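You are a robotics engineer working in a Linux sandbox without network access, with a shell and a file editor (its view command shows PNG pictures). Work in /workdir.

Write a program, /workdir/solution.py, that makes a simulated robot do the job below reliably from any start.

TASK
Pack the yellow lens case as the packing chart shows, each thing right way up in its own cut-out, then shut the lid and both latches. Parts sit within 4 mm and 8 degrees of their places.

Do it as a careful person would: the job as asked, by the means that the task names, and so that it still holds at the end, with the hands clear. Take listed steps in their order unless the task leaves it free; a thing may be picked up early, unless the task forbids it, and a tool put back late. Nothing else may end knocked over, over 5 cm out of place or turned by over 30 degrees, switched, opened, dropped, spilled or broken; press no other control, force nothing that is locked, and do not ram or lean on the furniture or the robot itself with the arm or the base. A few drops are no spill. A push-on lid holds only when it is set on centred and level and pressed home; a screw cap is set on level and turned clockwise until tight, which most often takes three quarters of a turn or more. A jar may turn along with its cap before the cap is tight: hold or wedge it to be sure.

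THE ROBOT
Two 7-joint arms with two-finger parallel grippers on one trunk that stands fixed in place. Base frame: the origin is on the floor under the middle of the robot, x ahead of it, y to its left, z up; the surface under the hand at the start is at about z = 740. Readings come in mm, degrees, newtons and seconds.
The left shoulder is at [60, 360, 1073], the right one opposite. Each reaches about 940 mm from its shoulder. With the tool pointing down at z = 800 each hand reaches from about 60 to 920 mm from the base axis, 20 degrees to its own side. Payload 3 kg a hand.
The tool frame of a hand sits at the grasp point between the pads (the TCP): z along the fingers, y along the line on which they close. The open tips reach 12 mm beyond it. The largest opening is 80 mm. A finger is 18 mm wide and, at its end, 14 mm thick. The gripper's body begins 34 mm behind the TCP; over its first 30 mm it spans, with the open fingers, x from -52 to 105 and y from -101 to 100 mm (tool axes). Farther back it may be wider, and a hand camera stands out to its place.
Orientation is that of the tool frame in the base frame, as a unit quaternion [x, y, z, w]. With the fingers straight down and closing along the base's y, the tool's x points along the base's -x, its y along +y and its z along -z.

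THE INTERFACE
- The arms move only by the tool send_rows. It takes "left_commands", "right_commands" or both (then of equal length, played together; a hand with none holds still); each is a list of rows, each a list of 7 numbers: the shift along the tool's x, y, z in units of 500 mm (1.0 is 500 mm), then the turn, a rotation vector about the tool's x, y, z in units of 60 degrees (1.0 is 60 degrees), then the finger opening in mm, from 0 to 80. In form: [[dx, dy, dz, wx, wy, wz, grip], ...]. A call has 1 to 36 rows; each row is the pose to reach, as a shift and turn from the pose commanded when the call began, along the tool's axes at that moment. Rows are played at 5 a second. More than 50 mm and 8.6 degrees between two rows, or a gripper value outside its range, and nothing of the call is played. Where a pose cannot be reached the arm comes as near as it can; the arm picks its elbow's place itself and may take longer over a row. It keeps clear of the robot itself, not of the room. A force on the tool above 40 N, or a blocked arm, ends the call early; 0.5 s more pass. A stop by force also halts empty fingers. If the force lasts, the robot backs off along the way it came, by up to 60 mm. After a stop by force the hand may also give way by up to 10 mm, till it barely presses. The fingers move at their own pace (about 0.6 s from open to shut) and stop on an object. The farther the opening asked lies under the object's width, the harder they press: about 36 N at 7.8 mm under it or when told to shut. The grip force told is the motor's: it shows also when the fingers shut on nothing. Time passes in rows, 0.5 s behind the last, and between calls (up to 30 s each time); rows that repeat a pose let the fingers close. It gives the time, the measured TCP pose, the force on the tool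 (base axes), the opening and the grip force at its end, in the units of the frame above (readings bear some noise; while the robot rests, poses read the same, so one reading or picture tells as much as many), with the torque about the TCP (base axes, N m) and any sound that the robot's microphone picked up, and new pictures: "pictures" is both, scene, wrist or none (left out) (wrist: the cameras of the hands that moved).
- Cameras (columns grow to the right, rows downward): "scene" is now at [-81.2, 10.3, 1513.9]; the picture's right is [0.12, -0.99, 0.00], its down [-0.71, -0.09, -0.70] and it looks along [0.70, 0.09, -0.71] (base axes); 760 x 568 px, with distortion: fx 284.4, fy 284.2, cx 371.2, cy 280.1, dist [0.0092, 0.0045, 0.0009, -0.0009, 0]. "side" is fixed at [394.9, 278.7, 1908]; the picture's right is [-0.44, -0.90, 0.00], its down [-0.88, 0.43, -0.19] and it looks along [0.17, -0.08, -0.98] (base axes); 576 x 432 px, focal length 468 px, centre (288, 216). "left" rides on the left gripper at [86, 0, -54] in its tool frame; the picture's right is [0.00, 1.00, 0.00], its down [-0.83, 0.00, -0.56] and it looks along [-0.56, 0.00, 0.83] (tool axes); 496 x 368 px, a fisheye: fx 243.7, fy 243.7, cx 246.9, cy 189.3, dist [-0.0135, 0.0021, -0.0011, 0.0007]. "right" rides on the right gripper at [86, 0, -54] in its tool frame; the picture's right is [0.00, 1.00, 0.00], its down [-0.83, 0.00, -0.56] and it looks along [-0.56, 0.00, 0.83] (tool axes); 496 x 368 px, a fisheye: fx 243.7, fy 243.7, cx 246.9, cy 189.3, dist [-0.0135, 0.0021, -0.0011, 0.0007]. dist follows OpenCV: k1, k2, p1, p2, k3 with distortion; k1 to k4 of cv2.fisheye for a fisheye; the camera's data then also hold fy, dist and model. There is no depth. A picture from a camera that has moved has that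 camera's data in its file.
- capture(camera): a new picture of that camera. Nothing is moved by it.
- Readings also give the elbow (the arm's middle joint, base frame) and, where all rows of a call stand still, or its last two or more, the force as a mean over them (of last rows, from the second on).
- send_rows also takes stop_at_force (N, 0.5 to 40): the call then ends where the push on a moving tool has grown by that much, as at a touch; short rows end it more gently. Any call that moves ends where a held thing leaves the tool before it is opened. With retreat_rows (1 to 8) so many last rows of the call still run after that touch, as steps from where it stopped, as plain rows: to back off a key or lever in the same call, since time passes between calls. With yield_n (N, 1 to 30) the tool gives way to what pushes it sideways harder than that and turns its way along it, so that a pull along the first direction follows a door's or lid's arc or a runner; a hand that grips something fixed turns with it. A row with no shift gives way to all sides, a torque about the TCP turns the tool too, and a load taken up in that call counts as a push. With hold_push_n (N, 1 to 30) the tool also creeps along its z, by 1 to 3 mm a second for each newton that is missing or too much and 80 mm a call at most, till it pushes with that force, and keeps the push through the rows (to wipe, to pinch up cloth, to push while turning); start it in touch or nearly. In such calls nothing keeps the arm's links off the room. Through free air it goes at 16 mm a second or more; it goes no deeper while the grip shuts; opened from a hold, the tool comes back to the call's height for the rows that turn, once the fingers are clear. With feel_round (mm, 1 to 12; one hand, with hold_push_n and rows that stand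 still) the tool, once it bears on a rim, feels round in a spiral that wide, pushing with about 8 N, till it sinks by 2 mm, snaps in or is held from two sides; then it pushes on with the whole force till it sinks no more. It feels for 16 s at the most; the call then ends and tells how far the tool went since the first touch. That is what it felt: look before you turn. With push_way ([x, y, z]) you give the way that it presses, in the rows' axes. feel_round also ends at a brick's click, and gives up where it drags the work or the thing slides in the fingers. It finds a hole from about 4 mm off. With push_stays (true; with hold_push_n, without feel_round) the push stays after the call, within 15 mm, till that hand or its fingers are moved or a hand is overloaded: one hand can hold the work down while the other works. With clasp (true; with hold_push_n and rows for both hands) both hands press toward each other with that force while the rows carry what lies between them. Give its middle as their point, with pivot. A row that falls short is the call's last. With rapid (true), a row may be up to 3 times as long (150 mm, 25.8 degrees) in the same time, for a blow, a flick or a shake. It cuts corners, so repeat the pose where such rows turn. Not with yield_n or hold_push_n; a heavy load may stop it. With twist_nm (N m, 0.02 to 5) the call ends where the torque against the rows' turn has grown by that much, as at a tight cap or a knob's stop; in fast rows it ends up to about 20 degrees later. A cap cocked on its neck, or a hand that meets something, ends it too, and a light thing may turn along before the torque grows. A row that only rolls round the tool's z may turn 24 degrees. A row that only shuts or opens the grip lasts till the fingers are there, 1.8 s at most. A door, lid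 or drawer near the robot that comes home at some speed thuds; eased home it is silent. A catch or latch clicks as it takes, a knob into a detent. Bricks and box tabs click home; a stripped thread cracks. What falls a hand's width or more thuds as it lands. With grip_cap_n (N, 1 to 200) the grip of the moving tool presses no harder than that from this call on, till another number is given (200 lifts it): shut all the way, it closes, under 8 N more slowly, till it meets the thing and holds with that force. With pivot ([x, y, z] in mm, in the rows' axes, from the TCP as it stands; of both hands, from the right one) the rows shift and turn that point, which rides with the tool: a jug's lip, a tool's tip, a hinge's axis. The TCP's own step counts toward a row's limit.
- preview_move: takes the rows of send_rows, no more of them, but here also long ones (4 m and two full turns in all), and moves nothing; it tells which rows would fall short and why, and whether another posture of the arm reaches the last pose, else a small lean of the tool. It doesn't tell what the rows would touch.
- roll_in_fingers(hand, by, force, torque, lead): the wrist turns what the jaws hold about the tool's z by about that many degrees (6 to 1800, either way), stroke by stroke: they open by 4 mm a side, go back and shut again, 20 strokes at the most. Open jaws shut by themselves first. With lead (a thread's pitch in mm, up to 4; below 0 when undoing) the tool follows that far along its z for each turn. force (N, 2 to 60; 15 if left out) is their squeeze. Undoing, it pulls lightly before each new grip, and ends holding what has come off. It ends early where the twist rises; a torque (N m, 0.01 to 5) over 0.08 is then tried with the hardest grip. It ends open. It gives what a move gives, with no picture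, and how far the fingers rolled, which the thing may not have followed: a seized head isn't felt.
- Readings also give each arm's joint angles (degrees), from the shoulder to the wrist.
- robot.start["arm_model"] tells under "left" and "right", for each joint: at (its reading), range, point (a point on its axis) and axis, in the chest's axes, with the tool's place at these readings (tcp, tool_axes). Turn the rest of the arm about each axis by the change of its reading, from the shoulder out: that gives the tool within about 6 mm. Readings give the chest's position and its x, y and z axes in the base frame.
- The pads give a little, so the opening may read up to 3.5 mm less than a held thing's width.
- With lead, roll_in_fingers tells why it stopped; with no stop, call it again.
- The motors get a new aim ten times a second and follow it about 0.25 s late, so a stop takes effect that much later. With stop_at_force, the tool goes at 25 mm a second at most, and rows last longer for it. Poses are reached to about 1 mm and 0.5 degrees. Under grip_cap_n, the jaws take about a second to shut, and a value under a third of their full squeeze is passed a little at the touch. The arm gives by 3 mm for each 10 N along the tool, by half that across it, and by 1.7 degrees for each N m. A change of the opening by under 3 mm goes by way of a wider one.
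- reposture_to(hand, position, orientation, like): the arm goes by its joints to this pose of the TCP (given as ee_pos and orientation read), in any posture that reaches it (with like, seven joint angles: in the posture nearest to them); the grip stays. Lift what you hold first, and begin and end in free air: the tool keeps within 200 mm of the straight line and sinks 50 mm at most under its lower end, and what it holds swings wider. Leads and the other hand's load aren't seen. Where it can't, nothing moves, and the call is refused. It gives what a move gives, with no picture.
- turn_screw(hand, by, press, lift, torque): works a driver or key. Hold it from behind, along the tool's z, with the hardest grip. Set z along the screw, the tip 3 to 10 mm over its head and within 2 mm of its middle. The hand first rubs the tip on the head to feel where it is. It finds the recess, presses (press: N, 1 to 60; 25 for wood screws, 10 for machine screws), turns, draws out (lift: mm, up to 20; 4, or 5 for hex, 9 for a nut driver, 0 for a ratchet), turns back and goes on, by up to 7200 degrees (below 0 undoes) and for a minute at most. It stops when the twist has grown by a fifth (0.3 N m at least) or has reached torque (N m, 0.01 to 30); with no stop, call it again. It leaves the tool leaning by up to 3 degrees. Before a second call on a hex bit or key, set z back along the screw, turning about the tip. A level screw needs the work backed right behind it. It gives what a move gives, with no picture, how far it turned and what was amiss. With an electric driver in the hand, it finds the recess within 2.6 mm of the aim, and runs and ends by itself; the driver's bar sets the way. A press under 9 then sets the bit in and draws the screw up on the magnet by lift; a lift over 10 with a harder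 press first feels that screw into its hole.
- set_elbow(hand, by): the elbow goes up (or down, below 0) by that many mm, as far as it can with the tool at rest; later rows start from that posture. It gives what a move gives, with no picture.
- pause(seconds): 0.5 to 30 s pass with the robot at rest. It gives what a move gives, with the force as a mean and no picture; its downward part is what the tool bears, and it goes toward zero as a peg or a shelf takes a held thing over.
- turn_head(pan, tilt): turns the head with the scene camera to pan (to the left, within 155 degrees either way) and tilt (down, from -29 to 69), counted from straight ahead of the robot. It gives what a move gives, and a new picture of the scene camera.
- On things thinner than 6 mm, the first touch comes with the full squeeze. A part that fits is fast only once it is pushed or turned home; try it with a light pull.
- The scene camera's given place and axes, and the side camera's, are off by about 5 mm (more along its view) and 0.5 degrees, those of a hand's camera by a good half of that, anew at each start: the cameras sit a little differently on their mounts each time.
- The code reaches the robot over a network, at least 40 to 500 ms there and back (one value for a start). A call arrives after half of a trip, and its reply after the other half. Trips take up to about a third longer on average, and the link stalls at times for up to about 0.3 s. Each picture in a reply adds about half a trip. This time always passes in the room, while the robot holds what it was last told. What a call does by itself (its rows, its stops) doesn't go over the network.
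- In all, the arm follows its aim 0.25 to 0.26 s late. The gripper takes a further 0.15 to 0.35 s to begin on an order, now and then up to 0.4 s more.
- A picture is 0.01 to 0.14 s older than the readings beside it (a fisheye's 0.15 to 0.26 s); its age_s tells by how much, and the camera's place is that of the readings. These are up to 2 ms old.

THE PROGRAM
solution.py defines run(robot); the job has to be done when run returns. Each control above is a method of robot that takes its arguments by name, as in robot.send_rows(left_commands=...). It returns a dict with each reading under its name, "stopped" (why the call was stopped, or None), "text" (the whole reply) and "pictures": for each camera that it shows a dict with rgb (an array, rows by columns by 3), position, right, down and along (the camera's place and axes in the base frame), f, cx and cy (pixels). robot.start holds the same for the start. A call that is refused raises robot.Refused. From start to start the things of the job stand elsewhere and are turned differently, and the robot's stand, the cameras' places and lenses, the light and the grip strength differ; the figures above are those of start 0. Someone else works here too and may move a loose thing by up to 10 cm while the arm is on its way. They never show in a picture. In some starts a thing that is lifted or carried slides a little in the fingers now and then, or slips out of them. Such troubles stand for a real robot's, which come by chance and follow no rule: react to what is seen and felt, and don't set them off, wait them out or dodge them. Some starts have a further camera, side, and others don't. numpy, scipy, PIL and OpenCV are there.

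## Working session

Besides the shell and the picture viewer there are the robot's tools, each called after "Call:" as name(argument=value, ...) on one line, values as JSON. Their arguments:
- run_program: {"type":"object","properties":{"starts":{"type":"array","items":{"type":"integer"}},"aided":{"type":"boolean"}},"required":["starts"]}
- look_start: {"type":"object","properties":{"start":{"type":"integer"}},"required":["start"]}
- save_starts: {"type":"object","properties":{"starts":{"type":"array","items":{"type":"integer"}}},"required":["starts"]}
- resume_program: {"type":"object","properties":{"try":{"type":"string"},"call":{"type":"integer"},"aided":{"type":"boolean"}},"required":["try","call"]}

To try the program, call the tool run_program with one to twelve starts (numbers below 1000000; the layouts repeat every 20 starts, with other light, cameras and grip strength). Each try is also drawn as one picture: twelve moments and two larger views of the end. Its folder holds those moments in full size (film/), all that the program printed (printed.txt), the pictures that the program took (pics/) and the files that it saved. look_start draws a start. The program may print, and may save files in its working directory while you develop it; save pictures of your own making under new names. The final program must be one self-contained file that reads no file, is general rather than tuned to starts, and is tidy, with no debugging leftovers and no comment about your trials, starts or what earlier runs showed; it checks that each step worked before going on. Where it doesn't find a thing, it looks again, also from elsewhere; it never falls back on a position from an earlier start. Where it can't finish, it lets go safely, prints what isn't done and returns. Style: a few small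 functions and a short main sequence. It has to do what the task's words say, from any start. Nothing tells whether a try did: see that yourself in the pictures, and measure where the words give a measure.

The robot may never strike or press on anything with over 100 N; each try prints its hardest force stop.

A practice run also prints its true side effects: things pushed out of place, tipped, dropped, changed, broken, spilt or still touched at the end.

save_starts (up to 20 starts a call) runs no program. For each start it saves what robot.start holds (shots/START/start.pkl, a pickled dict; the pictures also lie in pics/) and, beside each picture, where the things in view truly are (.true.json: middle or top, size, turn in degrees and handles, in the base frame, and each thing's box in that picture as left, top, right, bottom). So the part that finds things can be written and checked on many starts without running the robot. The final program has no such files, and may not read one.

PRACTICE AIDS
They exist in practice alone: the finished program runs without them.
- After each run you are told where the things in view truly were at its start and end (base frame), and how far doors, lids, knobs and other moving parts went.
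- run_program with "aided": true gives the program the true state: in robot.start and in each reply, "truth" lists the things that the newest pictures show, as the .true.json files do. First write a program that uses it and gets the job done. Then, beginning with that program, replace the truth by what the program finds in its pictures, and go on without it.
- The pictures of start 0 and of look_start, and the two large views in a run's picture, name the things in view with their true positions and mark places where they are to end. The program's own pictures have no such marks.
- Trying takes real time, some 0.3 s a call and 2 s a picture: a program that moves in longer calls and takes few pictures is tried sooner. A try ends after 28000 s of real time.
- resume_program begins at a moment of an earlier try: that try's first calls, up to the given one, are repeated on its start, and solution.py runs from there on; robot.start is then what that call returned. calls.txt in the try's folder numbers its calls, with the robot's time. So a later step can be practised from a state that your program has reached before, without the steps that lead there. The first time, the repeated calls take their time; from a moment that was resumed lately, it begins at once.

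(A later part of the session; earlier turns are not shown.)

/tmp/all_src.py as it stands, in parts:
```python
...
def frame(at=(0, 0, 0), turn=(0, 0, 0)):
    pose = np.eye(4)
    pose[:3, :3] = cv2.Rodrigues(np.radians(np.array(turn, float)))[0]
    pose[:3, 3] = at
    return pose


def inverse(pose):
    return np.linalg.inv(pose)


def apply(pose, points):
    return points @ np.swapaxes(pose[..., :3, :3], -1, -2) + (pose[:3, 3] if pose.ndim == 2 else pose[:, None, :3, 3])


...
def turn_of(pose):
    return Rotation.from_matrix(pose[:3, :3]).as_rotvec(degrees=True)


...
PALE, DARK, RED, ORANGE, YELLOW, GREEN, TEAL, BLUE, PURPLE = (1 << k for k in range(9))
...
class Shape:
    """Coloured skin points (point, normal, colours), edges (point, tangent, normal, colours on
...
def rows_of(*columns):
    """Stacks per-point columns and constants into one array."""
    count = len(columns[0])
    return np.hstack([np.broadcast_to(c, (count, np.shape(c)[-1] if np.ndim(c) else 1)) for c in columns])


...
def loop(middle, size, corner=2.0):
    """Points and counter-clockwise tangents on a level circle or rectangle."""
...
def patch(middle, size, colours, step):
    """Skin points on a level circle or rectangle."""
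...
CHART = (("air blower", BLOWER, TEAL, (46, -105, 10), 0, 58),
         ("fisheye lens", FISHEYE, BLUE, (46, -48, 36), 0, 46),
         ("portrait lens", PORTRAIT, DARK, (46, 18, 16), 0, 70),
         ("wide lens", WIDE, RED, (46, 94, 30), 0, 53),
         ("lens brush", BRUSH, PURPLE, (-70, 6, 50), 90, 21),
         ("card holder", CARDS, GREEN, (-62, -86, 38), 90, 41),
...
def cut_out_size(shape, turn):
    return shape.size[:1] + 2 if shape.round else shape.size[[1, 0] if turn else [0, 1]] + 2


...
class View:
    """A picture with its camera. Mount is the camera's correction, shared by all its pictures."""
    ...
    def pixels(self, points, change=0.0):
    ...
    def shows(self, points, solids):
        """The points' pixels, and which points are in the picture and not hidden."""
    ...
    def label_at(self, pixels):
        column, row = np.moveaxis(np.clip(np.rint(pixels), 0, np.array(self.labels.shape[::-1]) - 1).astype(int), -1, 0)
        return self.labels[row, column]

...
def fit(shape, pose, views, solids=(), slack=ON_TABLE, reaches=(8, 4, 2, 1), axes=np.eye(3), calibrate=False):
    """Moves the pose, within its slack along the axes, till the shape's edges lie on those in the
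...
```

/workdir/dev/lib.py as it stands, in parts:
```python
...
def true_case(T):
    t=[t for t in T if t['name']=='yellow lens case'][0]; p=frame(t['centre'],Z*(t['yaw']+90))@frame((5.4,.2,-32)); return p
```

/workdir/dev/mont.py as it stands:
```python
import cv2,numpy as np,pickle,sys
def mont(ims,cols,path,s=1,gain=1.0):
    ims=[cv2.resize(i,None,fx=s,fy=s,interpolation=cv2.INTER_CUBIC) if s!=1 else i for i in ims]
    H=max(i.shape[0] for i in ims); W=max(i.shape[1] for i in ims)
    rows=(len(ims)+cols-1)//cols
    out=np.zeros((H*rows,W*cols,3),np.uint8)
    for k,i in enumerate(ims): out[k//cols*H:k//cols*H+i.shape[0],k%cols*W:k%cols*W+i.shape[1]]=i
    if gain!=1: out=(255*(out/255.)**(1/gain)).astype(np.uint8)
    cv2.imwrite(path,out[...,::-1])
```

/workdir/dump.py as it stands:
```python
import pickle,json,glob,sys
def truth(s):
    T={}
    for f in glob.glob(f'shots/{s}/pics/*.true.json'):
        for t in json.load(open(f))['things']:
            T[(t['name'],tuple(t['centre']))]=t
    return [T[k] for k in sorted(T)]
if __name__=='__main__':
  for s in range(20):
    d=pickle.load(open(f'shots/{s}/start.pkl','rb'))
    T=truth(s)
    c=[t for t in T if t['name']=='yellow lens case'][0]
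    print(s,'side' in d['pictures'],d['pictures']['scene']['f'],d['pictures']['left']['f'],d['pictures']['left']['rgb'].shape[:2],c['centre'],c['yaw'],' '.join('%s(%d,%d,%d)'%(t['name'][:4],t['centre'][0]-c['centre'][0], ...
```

View /workdir/pics/a.png

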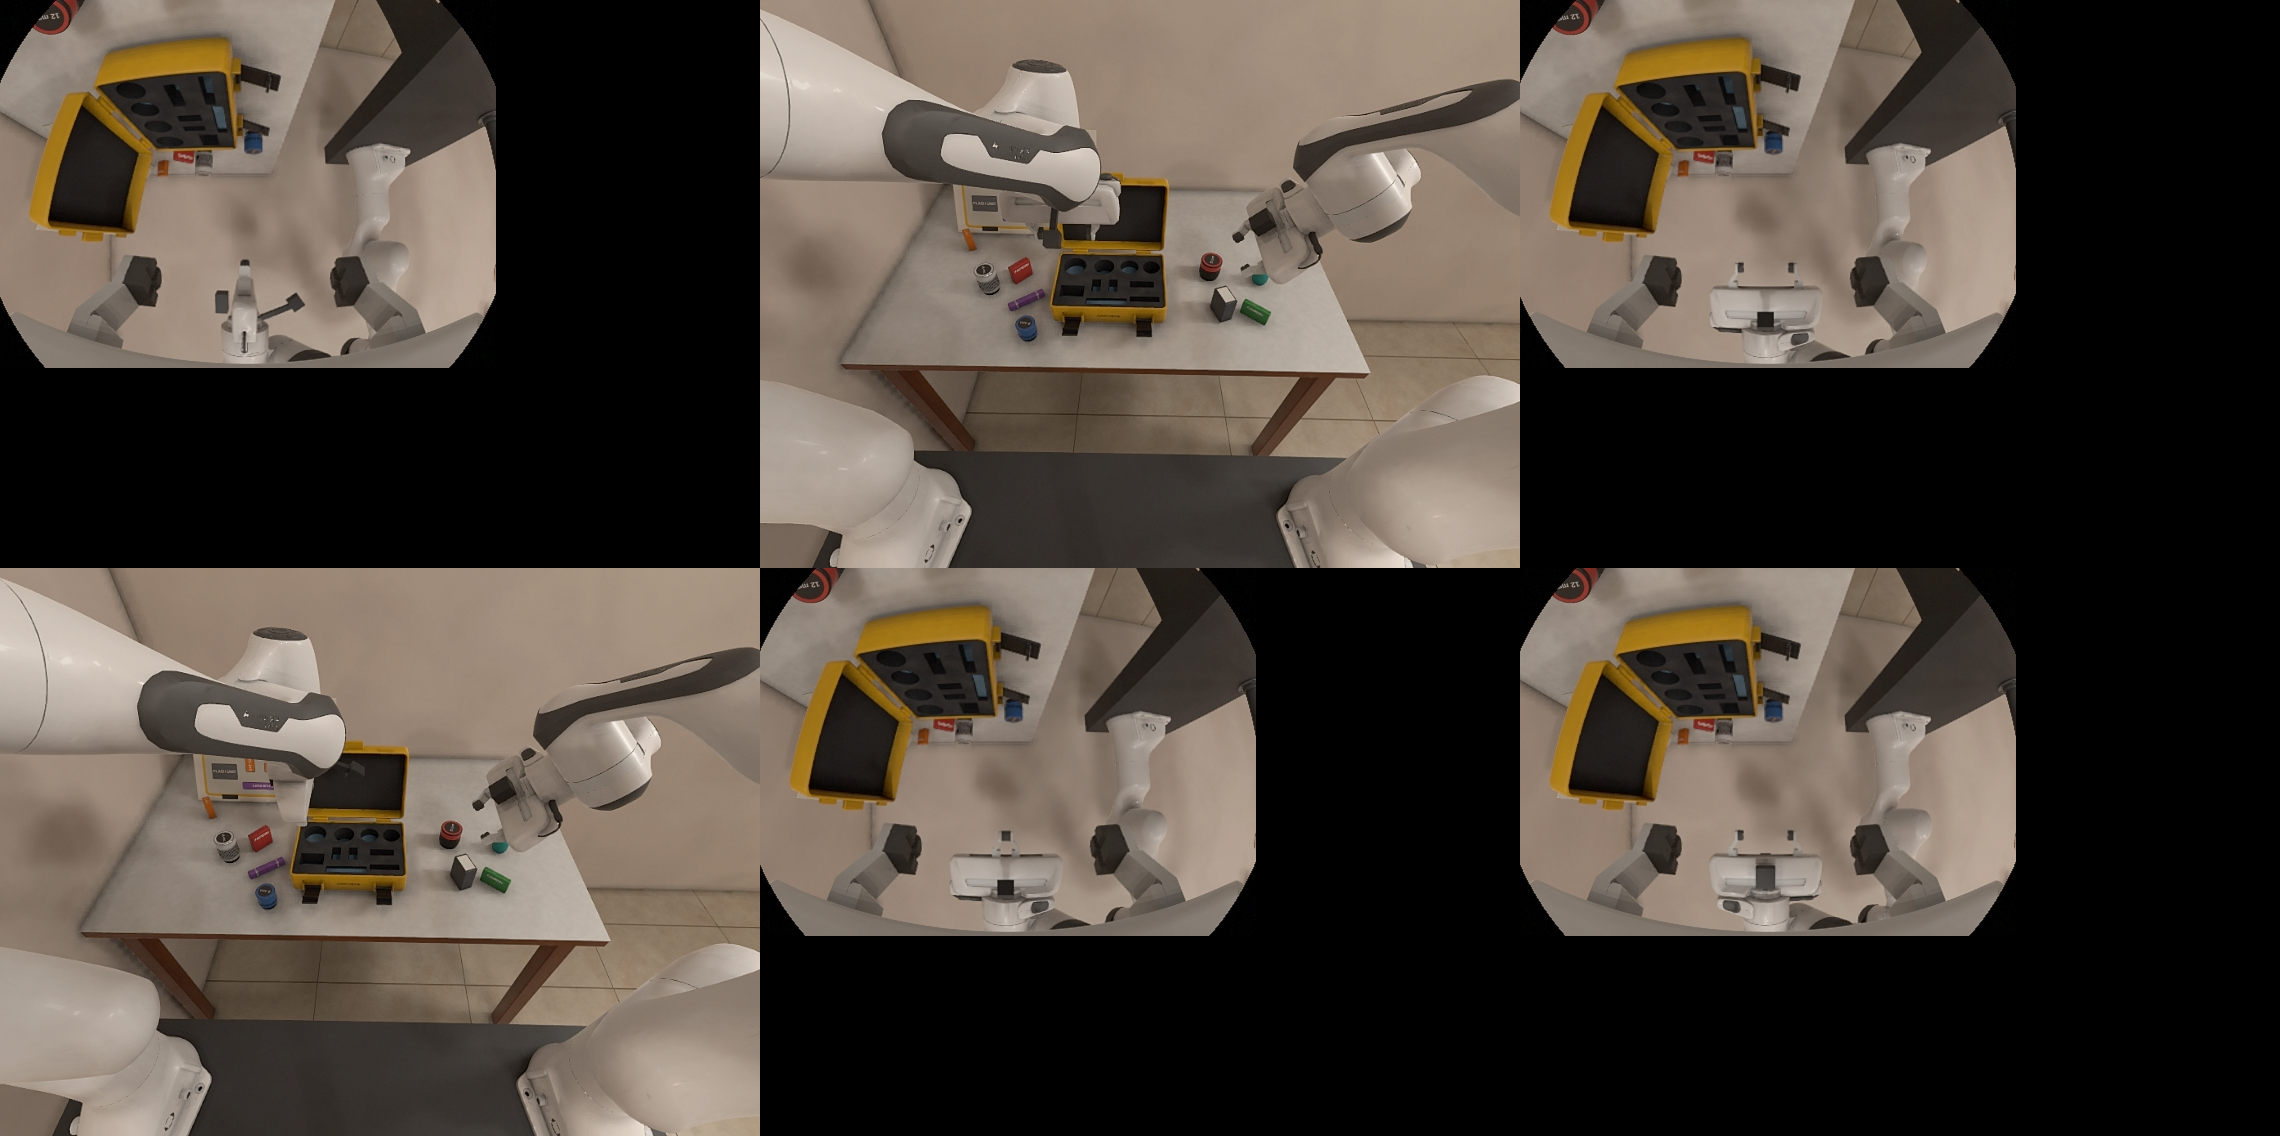

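```bash
cd /workdir; cat > /tmp/t5.py <<'E'
exec(open('/workdir/dev/lib.py').read())
sys.path.insert(0,'/workdir'); import os; os.chdir('/workdir')
from dump import truth
ims=[]
for s in range(20):
    d=pickle.load(open(f'/workdir/shots/{s}/start.pkl','rb')); T=truth(s); C=true_case(T)
    ch=[t for t in T if 'chart' in t['name']]
    print(s,C[:2,3],[np.array(d[h+'_ee_pos'])-C[:3,3] for h in('left','right')],d['left_orientation'],d['right_orientation'],[(np.array(t['centre'])-C[:3,3],t['yaw'],t['size']) for t in ch],d['head pan, tilt'],list(d['pictures']))
    if s in (0,1,2,4,5,8,13,17):
        v=View(d['pictures']['scene'],np.zeros(6))
        ys,xs=np.meshgrid(np.arange(800,-800,-2.5),np.arange(600,-400,-2.5))
        P=apply(C,np.stack([xs,ys,0*xs],-1).reshape(-1,3)); px=v.pixels(P).reshape(*xs.shape,2).astype(np.float32)
        im=cv2.remap(d['pictures']['scene']['rgb'],px[...,0],px[...,1],cv2.INTER_LINEAR)
        for g in range(0,640,40): im[::4,g]=(0,255,0) if g!=320 else (255,0,0)
        for g in range(0,400,40): im[g,::4]=(0,255,0) if g!=240 else (255,0,0)
        ims.append(im)
mont(ims,3,'/workdir/pics/a.png',1,1.3)
E
python3 /tmp/t5.py
```

```text
0 [662.4  98.2] [array([-132.7,  185.5,  261.9]), array([ -18.3, -348.3,  360. ])] [0.0, 1.0, 0.0, 0.0] [0.0, 1.0, 0.0, 0.0] [] [7.1, 45.4] ['scene', 'right', 'left', 'side']
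1 [562.4 -51.8] [array([114.5, 174.2, 346.7]), array([ -80.4, -214.9,  307.6])] [0.0, 1.0, 0.0, 0.0] [0.0, 1.0, 0.0, 0.0] [(array([354.6, 310.8, 133. ]), -86.0, [420.0, 193.0, 265.0])] [-3.9, 50.1] ['scene', 'right', 'left', 'side']
2 [512.4 -51.8] [array([ 76.9, 279.3, 267.1]), array([ 117.5, -232.6,  344.6])] [0.0, 1.0, 0.0, 0.0] [0.0, 1.0, 0.0, 0.0] [(array([302.6, 271.8, 133. ]), -93.0, [420.0, 193.0, 265.0])] [-7.1, 50.5] ['scene', 'right', 'left', 'side']
3 [512.4  98.2] [array([ 74.8, 158.5, 273.8]), array([ 136.6, -253.1,  273.5])] [0.0, 1.0, 0.0, 0.0] [0.0, 1.0, 0.0, 0.0] [(array([320.6, 320.8, 133. ]), -89.0, [420.0, 193.0, 265.0])] [10.7, 51.4] ['scene', 'right', 'left', 'side']
4 [512.4 -51.8] [array([ 45.4, 151.8, 355.5]), array([  24.5, -324.2,  335.5])] [0.0, 1.0, 0.0, 0.0] [0.0, 1.0, 0.0, 0.0] [(array([319.6, 280.8, 133. ]), -90.0, [420.0, 193.0, 265.0])] [-8.0, 48.8] ['scene', 'right', 'left', 'side']
5 [562.4  98.2] [array([-73.3, 100.3, 341.7]), array([  87.5, -256.3,  361.4])] [-0.001, 1.0, 0.0, 0.0] [0.0, 1.0, 0.0, 0.0] [] [12.2, 46.6] ['scene', 'right', 'left', 'side']
6 [562.4  48.2] [array([-26.7, 212.7, 297.6]), array([  -2.2, -295.5,  333.6])] [-0.001, 1.0, 0.0, 0.0] [0.0, 1.0, 0.0, 0.0] [(array([326.6, 262.8, 133. ]), -91.0, [420.0, 193.0, 265.0])] [0.9, 48.4] ['scene', 'right', 'left', 'side']
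7 [662.4  -1.8] [array([-157. ,  176.5,  297.7]), array([ -81.5, -370.3,  296.6])] [0.0, 1.0, 0.0, 0.0] [0.0, 1.0, 0.0, 0.0] [] [-1.3, 44.6] ['scene', 'right', 'left', 'side']
8 [612.4  -1.8] [array([  3.1, 276.9, 275.4]), array([ -84. , -205.6,  369.6])] [0.0, 1.0, 0.0, 0.0] [0.0, 1.0, 0.0, 0.0] [(array([287.6, 351.8, 133. ]), -97.0, [420.0, 193.0, 265.0])] [-0.1, 45.3] ['scene', 'right', 'left', 'side']
9 [662.4  48.2] [array([-61.8, 201.2, 326.1]), array([ -39.3, -346.5,  295.5])] [0.0, 1.0, 0.0, 0.0] [0.0, 1.0, 0.0, 0.0] [] [0.8, 45.3] ['scene', 'right', 'left', 'side']
10 [662.4  98.2] [array([-63.5, 183.1, 353. ]), array([-112.9, -217.7,  327.4])] [0.0, 1.0, 0.0, 0.0] [0.0, 1.0, 0.0, 0.0] [] [10.7, 47.0] ['scene', 'right', 'left', 'side']
11 [562.4 -51.8] [array([ 71.8, 283.3, 362.9]), array([ -70.9, -292.6,  296.6])] [-0.001, 1.0, 0.0, 0.0] [0.0, 1.0, 0.0, 0.0] [(array([370.6, 272.8, 133. ]), -91.0, [420.0, 193.0, 265.0])] [-2.5, 49.6] ['scene', 'right', 'left', 'side']
12 [462.4  98.2] [array([ 43.4, 305.8, 281.7]), array([ 184.8, -232.4,  307. ])] [0.0, 1.0, 0.0, 0.0] [0.0, 1.0, 0.0, 0.0] [(array([292.6, 291.8, 133. ]), -89.0, [420.0, 193.0, 265.0])] [4.5, 54.7] ['scene', 'right', 'left', 'side']
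13 [612.4  48.2] [array([-132.1,  149.3,  343.3]), array([-128. , -267.8,  331.6])] [0.0, 1.0, 0.0, 0.0] [0.0, 1.0, 0.0, 0.0] [] [-0.3, 48.3] ['scene', 'right', 'left', 'side']
14 [462.4  48.2] [array([160. , 206.6, 363.4]), array([  21.4, -228.2,  294.5])] [0.0, 1.0, 0.0, 0.0] [0.0, 1.0, 0.0, 0.0] [(array([267.6, 341.8, 133. ]), -85.0, [420.0, 193.0, 265.0])] [6.9, 52.7] ['scene', 'right', 'left', 'side']
15 [612.4 -51.8] [array([-79.5, 219. , 354.6]), array([-124.4, -256.5,  326.7])] [0.0, 1.0, 0.0, 0.0] [0.0, 1.0, 0.0, 0.0] [] [6.5, 48.1] ['scene', 'right', 'left', 'side']
16 [512.4  48.2] [array([-52.9, 207.9, 322.4]), array([ -21.5, -263.7,  356.6])] [0.0, 1.0, 0.0, 0.0] [0.0, 1.0, 0.0, 0.0] [] [4.5, 53.0] ['scene', 'right', 'left', 'side']
17 [462.4  98.2] [array([ -3.7, 155. , 336.3]), array([ 138.8, -252.9,  310.2])] [0.0, 1.0, 0.0, 0.0] [0.0, 1.0, 0.0, 0.0] [(array([350.6, 285.8, 133. ]), -94.0, [420.0, 193.0, 265.0])] [7.0, 53.8] ['scene', 'right', 'left', 'side']
18 [562.4 148.2] [array([-68.1, 185.1, 281.1]), array([ 107.3, -327. ,  264. ])] [0.0, 1.0, 0.0, 0.0] [0.0, 1.0, 0.0, 0.0] [] [6.9, 49.6] ['scene', 'right', 'left', 'side']
19 [612.4  48.2] [array([-30.3, 311.7, 270.7]), array([ -13.3, -180.5,  360. ])] [0.0, 1.0, 0.0, 0.0] [0.0, 1.0, 0.0, 0.0] [(array([346.6, 286.8, 133. ]), -87.0, [420.0, 193.0, 265.0])] [0.9, 48.5] ['scene', 'right', 'left', 'side']
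```

View /workdir/pics/a.png

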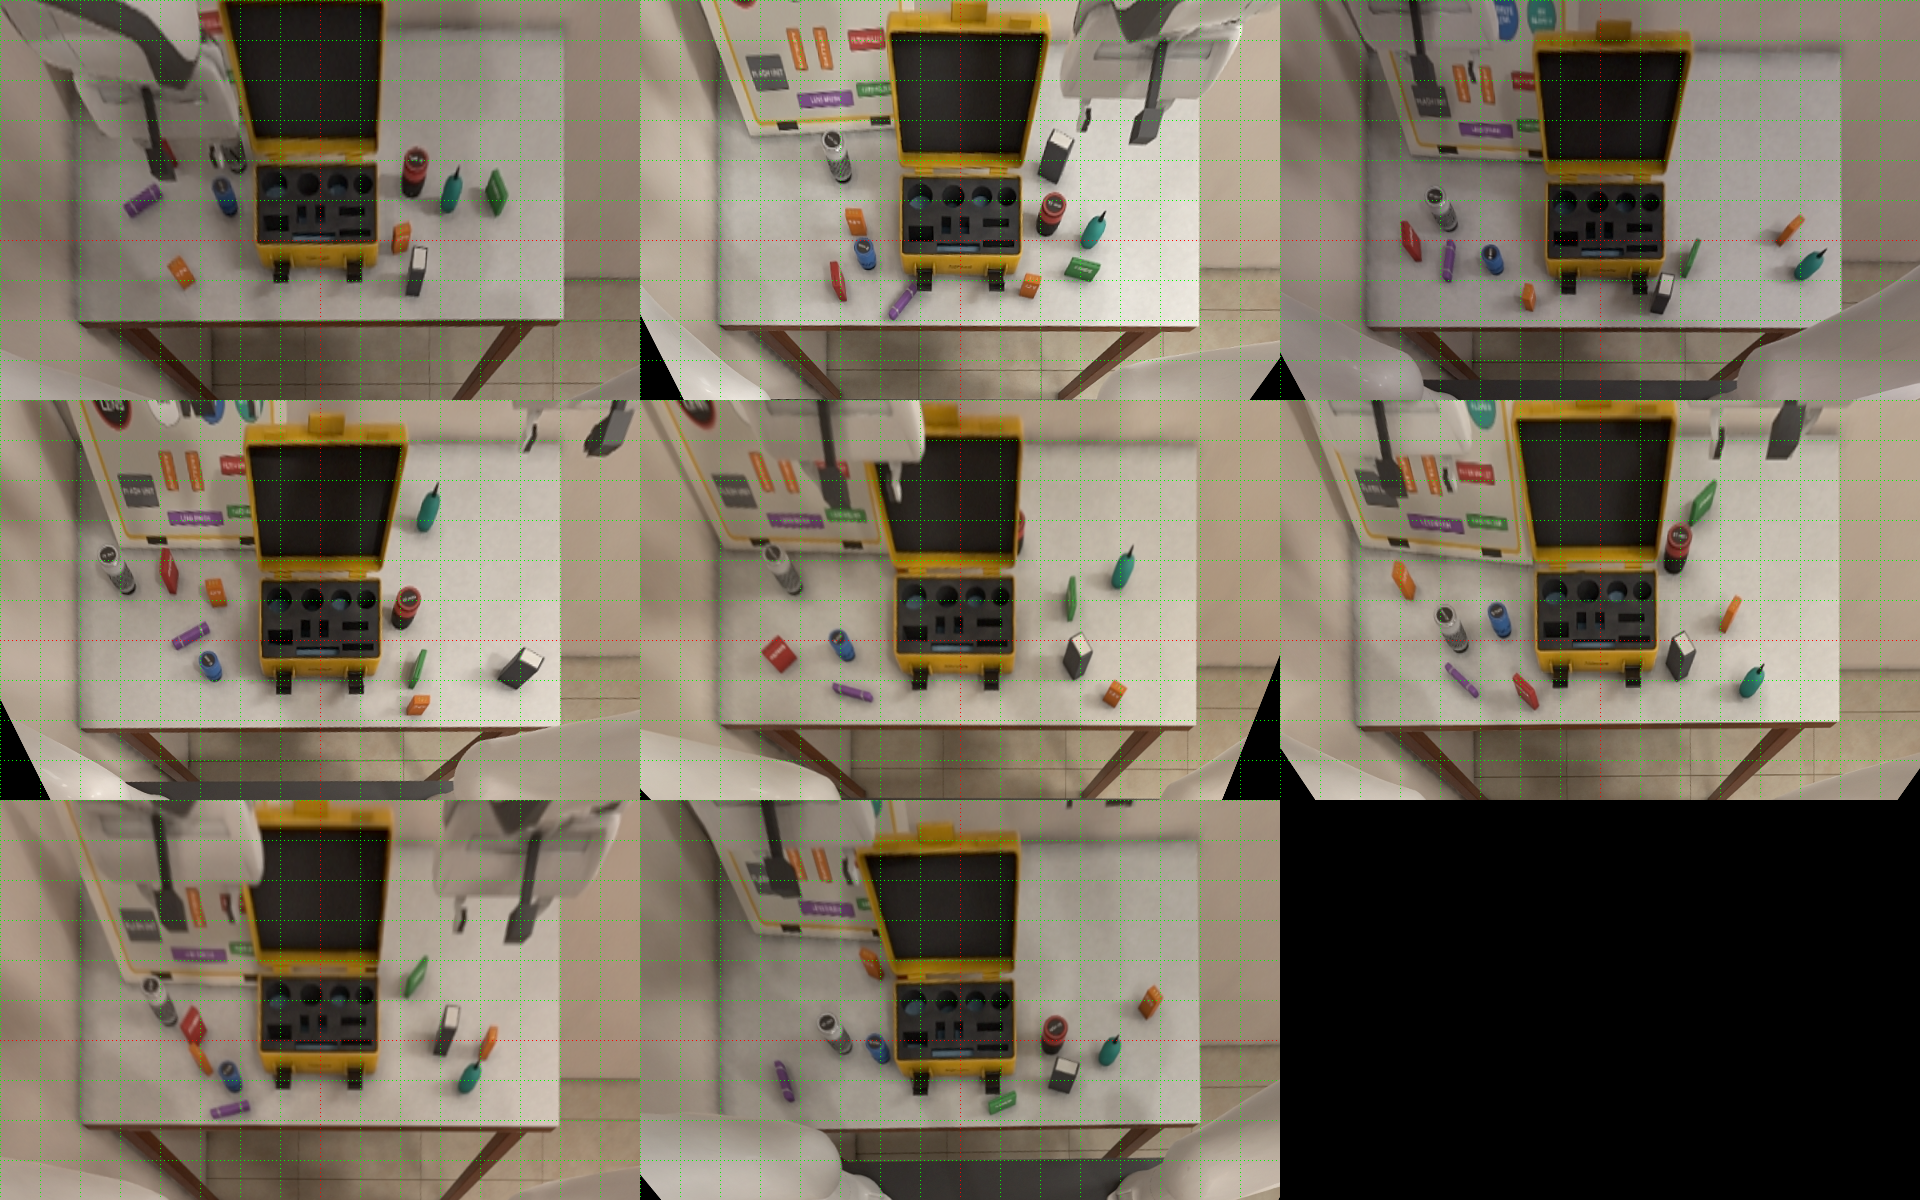

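```bash
cd /workdir; cat > /tmp/t6.py <<'E'
exec(open('/workdir/dev/lib.py').read())
L=pickle.load(open('/workdir/runs/003_start6/log.pkl','rb'))
m=np.load('/workdir/dev/m6.npy'); M={'left':m[0],'right':m[1]}
C=true_case(L[1]['truth'])
B=C@frame((326.6,262.8,0),Z*-1)
V=[View(L[k]['pic'],M[L[k]['cam']]) for k in (33,29,1,11)]
d=pickle.load(open(f'/workdir/shots/6/start.pkl','rb'))
V.append(View(d['pictures']['left'],M['left']))
def warp(v,x0,a,s=1.):
    ys,us=np.meshgrid(np.arange(230,-230,-s),np.arange(340,-20,-s))
    P=apply(B,np.stack([x0+us*np.cos(np.radians(a)),ys,us*np.sin(np.radians(a))],-1).reshape(-1,3))
    px,sh=v.shows(P,()); px=px.reshape(*ys.shape,2).astype(np.float32)
    return cv2.remap(v.image,px[...,0],px[...,1],cv2.INTER_LINEAR),sh.reshape(ys.shape),v.label_at(px)
best=[]
for a in np.arange(48,70,1.):
  for x0 in np.arange(-104,-84,1.):
    W=[warp(v,x0,a,3) for v in V]; sc=0
    for i in range(len(W)):
        for j in range(i):
            sc+=((W[i][2]==W[j][2])&(W[i][2]>DARK)&(W[i][2]!=YELLOW)&W[i][1]&W[j][1]).sum()
    best.append((sc,a,x0))
best.sort(reverse=True); print(best[:6]); _,a,x0=best[0]
ims=[]
for v in V:
    im,sh,lab=warp(v,x0,a); im=(np.clip(im/1.2,0,1)*255*sh[...,None]).astype(np.uint8)
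    for col in (RED,ORANGE,GREEN,TEAL,BLUE,PURPLE):
        n,cc,st,ce=cv2.connectedComponentsWithStats(((lab==col)&sh).astype(np.uint8))
        for k in range(1,n):
            if st[k,4]>300: print(col,'y',230-(st[k,0]+st[k,2]/2-.5),'u',340-(st[k,1]+st[k,3]/2-.5),st[k,2:4],end=' | ')
    print()
    im[:,30::50][::3]=(0,255,0); im[40::50][:,::3]=(0,255,0)
    ims.append(im)
mont(ims,3,'/workdir/pics/a.png',1.4)
E
python3 /tmp/t6.py
```

```text
[(np.int64(3509), np.float64(58.0), np.float64(-104.0)), (np.int64(3496), np.float64(57.0), np.float64(-104.0)), (np.int64(3443), np.float64(59.0), np.float64(-104.0)), (np.int64(3421), np.float64(59.0), np.float64(-99.0)), (np.int64(3417), np.float64(60.0), np.float64(-99.0)), (np.int64(3407), np.float64(59.0), np.float64(-103.0))]
4 y 126.5 u 213.0 [76 77] | 4 y -106.0 u 131.0 [75 23] | 8 y 45.5 u 123.0 [26 51] | 8 y -11.0 u 123.0 [27 51] | 8 y 188.5 u 0.0 [44 39] | 32 y -112.5 u 67.5 [88 16] | 64 y -141.0 u 211.5 [51 52] | 128 y -54.5 u 221.0 [38 43] | 256 y 7.5 u 56.5 [124  20] | 
4 y -89.0 u 129.5 [39 20] | 8 y 49.5 u 122.0 [18 35] | 8 y -11.0 u 118.5 [27 42] | 8 y 158.5 u -3.5 [44 32] | 32 y -111.0 u 68.0 [87 17] | 256 y 9.0 u 57.0 [123  19] | 
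4 y 129.0 u 211.0 [75 77] | 8 y 46.0 u 123.5 [31 54] | 8 y 206.0 u -3.0 [49 33] | 64 y -137.5 u 223.0 [54 31] | 128 y -62.5 u 223.5 [56 36] | 256 y 15.0 u 57.5 [107  18] | 
8 y 43.5 u 113.0 [32 33] | 8 y 208.5 u 0.5 [44 40] | 
4 y 125.5 u 210.0 [74 75] | 4 y -106.5 u 131.0 [76 25] | 8 y 45.0 u 123.0 [29 51] | 8 y -10.5 u 123.0 [28 51] | 8 y 185.5 u -2.0 [38 35] | 32 y -110.5 u 67.5 [80 16] | 64 y -139.5 u 211.5 [50 52] | 128 y -62.5 u 212.0 [58 59] | 256 y 7.5 u 56.5 [122  18] | 
```

View /workdir/pics/a.png

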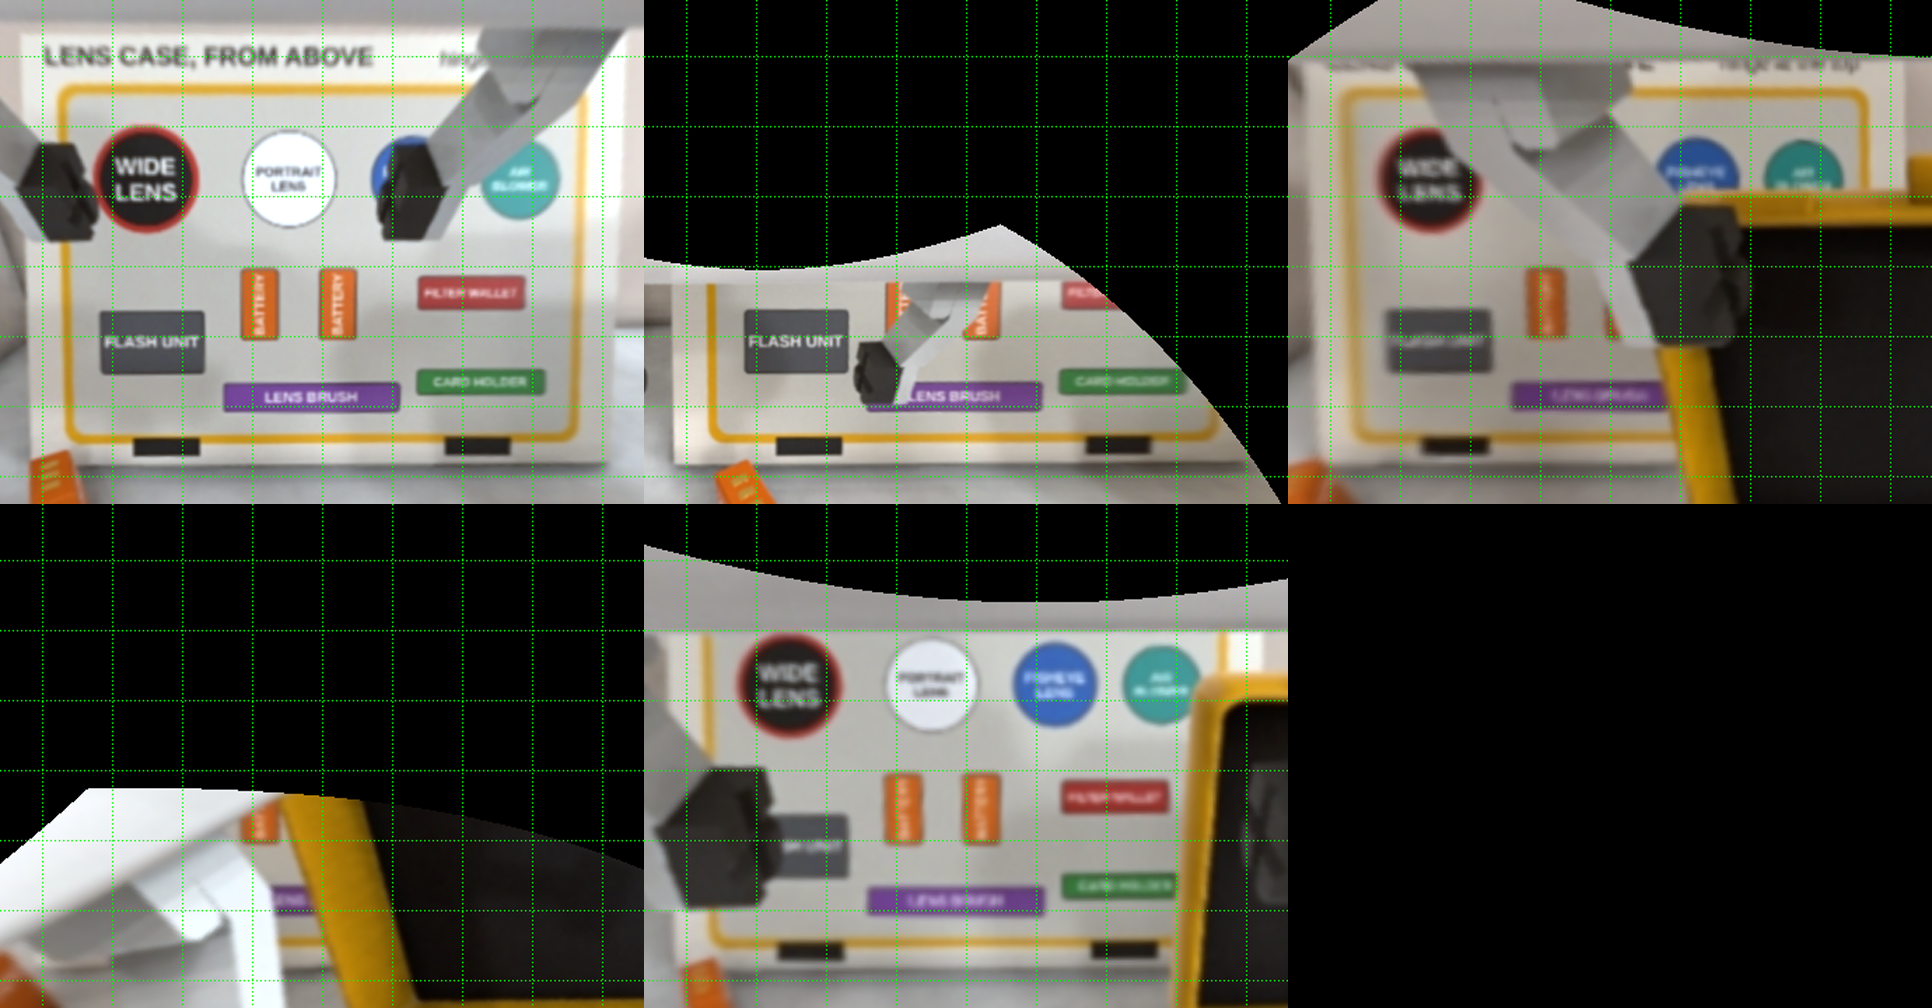

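```bash
cd /workdir; cat > /tmp/t7.py <<'E'
exec(open('/workdir/dev/lib.py').read())
L=pickle.load(open('/workdir/runs/003_start6/log.pkl','rb'))
m=np.load('/workdir/dev/m6.npy'); M={'left':m[0],'right':m[1]}
C=true_case(L[1]['truth'])
B=C@frame((326.6,262.8,0),Z*-1)
V=[View(L[k]['pic'],M[L[k]['cam']]) for k in (33,29,1,11)]
d=pickle.load(open(f'/workdir/shots/6/start.pkl','rb'))
V.append(View(d['pictures']['left'],M['left']))
def board(k):
    skin,edges=[],[]
    for _,shape,colour,(x,y,_),turn,_ in CHART:
        size=(cut_out_size(shape,turn)-2)*k
        if colour!=DARK:
            skin.append(patch(np.array([x,y,0])*k,size,colour,8)); edges.append(rows_of(*loop(np.array([x,y,0])*k,size),Z,colour))
    return Shape((1,1,1),np.vstack(skin),np.vstack(edges))
for k in (1.26,1.28,1.3,1.31,1.32,1.33,1.34,1.36):
    P0=B@frame((-104+149*np.cos(np.radians(58)),0,149*np.sin(np.radians(58))),Y*-58)
    p,q=fit(board(k),P0,V,slack=(30,30,30,30,30,30),reaches=(8,4,2,1,1))
    r=inverse(B)@p; print(k,q,r[:3,3],turn_of(r))
E
python3 /tmp/t7.py
```

```text
1.26 0.4306532663316583 [-37.06   1.74 129.98] [  0.12 -61.3    0.34]
1.28 0.5094152626362736 [-33.47   1.08 129.08] [  0.07 -61.13   0.31]
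1.3 0.5955383123181377 [-29.78   0.47 128.09] [  0.08 -61.08   0.29]
1.31 0.6344294003868471 [-28.13   0.22 127.75] [  0.04 -60.88   0.26]
1.32 0.6577309717568215 [-26.7    0.02 127.51] [  0.07 -60.41   0.27]
1.33 0.6512844909609895 [-25.43  -0.11 127.3 ] [  0.09 -60.04   0.25]
1.34 0.6345609065155807 [-23.84  -0.29 126.91] [  0.19 -59.74   0.29]
1.36 0.5314364387333639 [-20.25  -0.9  125.98] [  0.25 -59.53   0.36]
```

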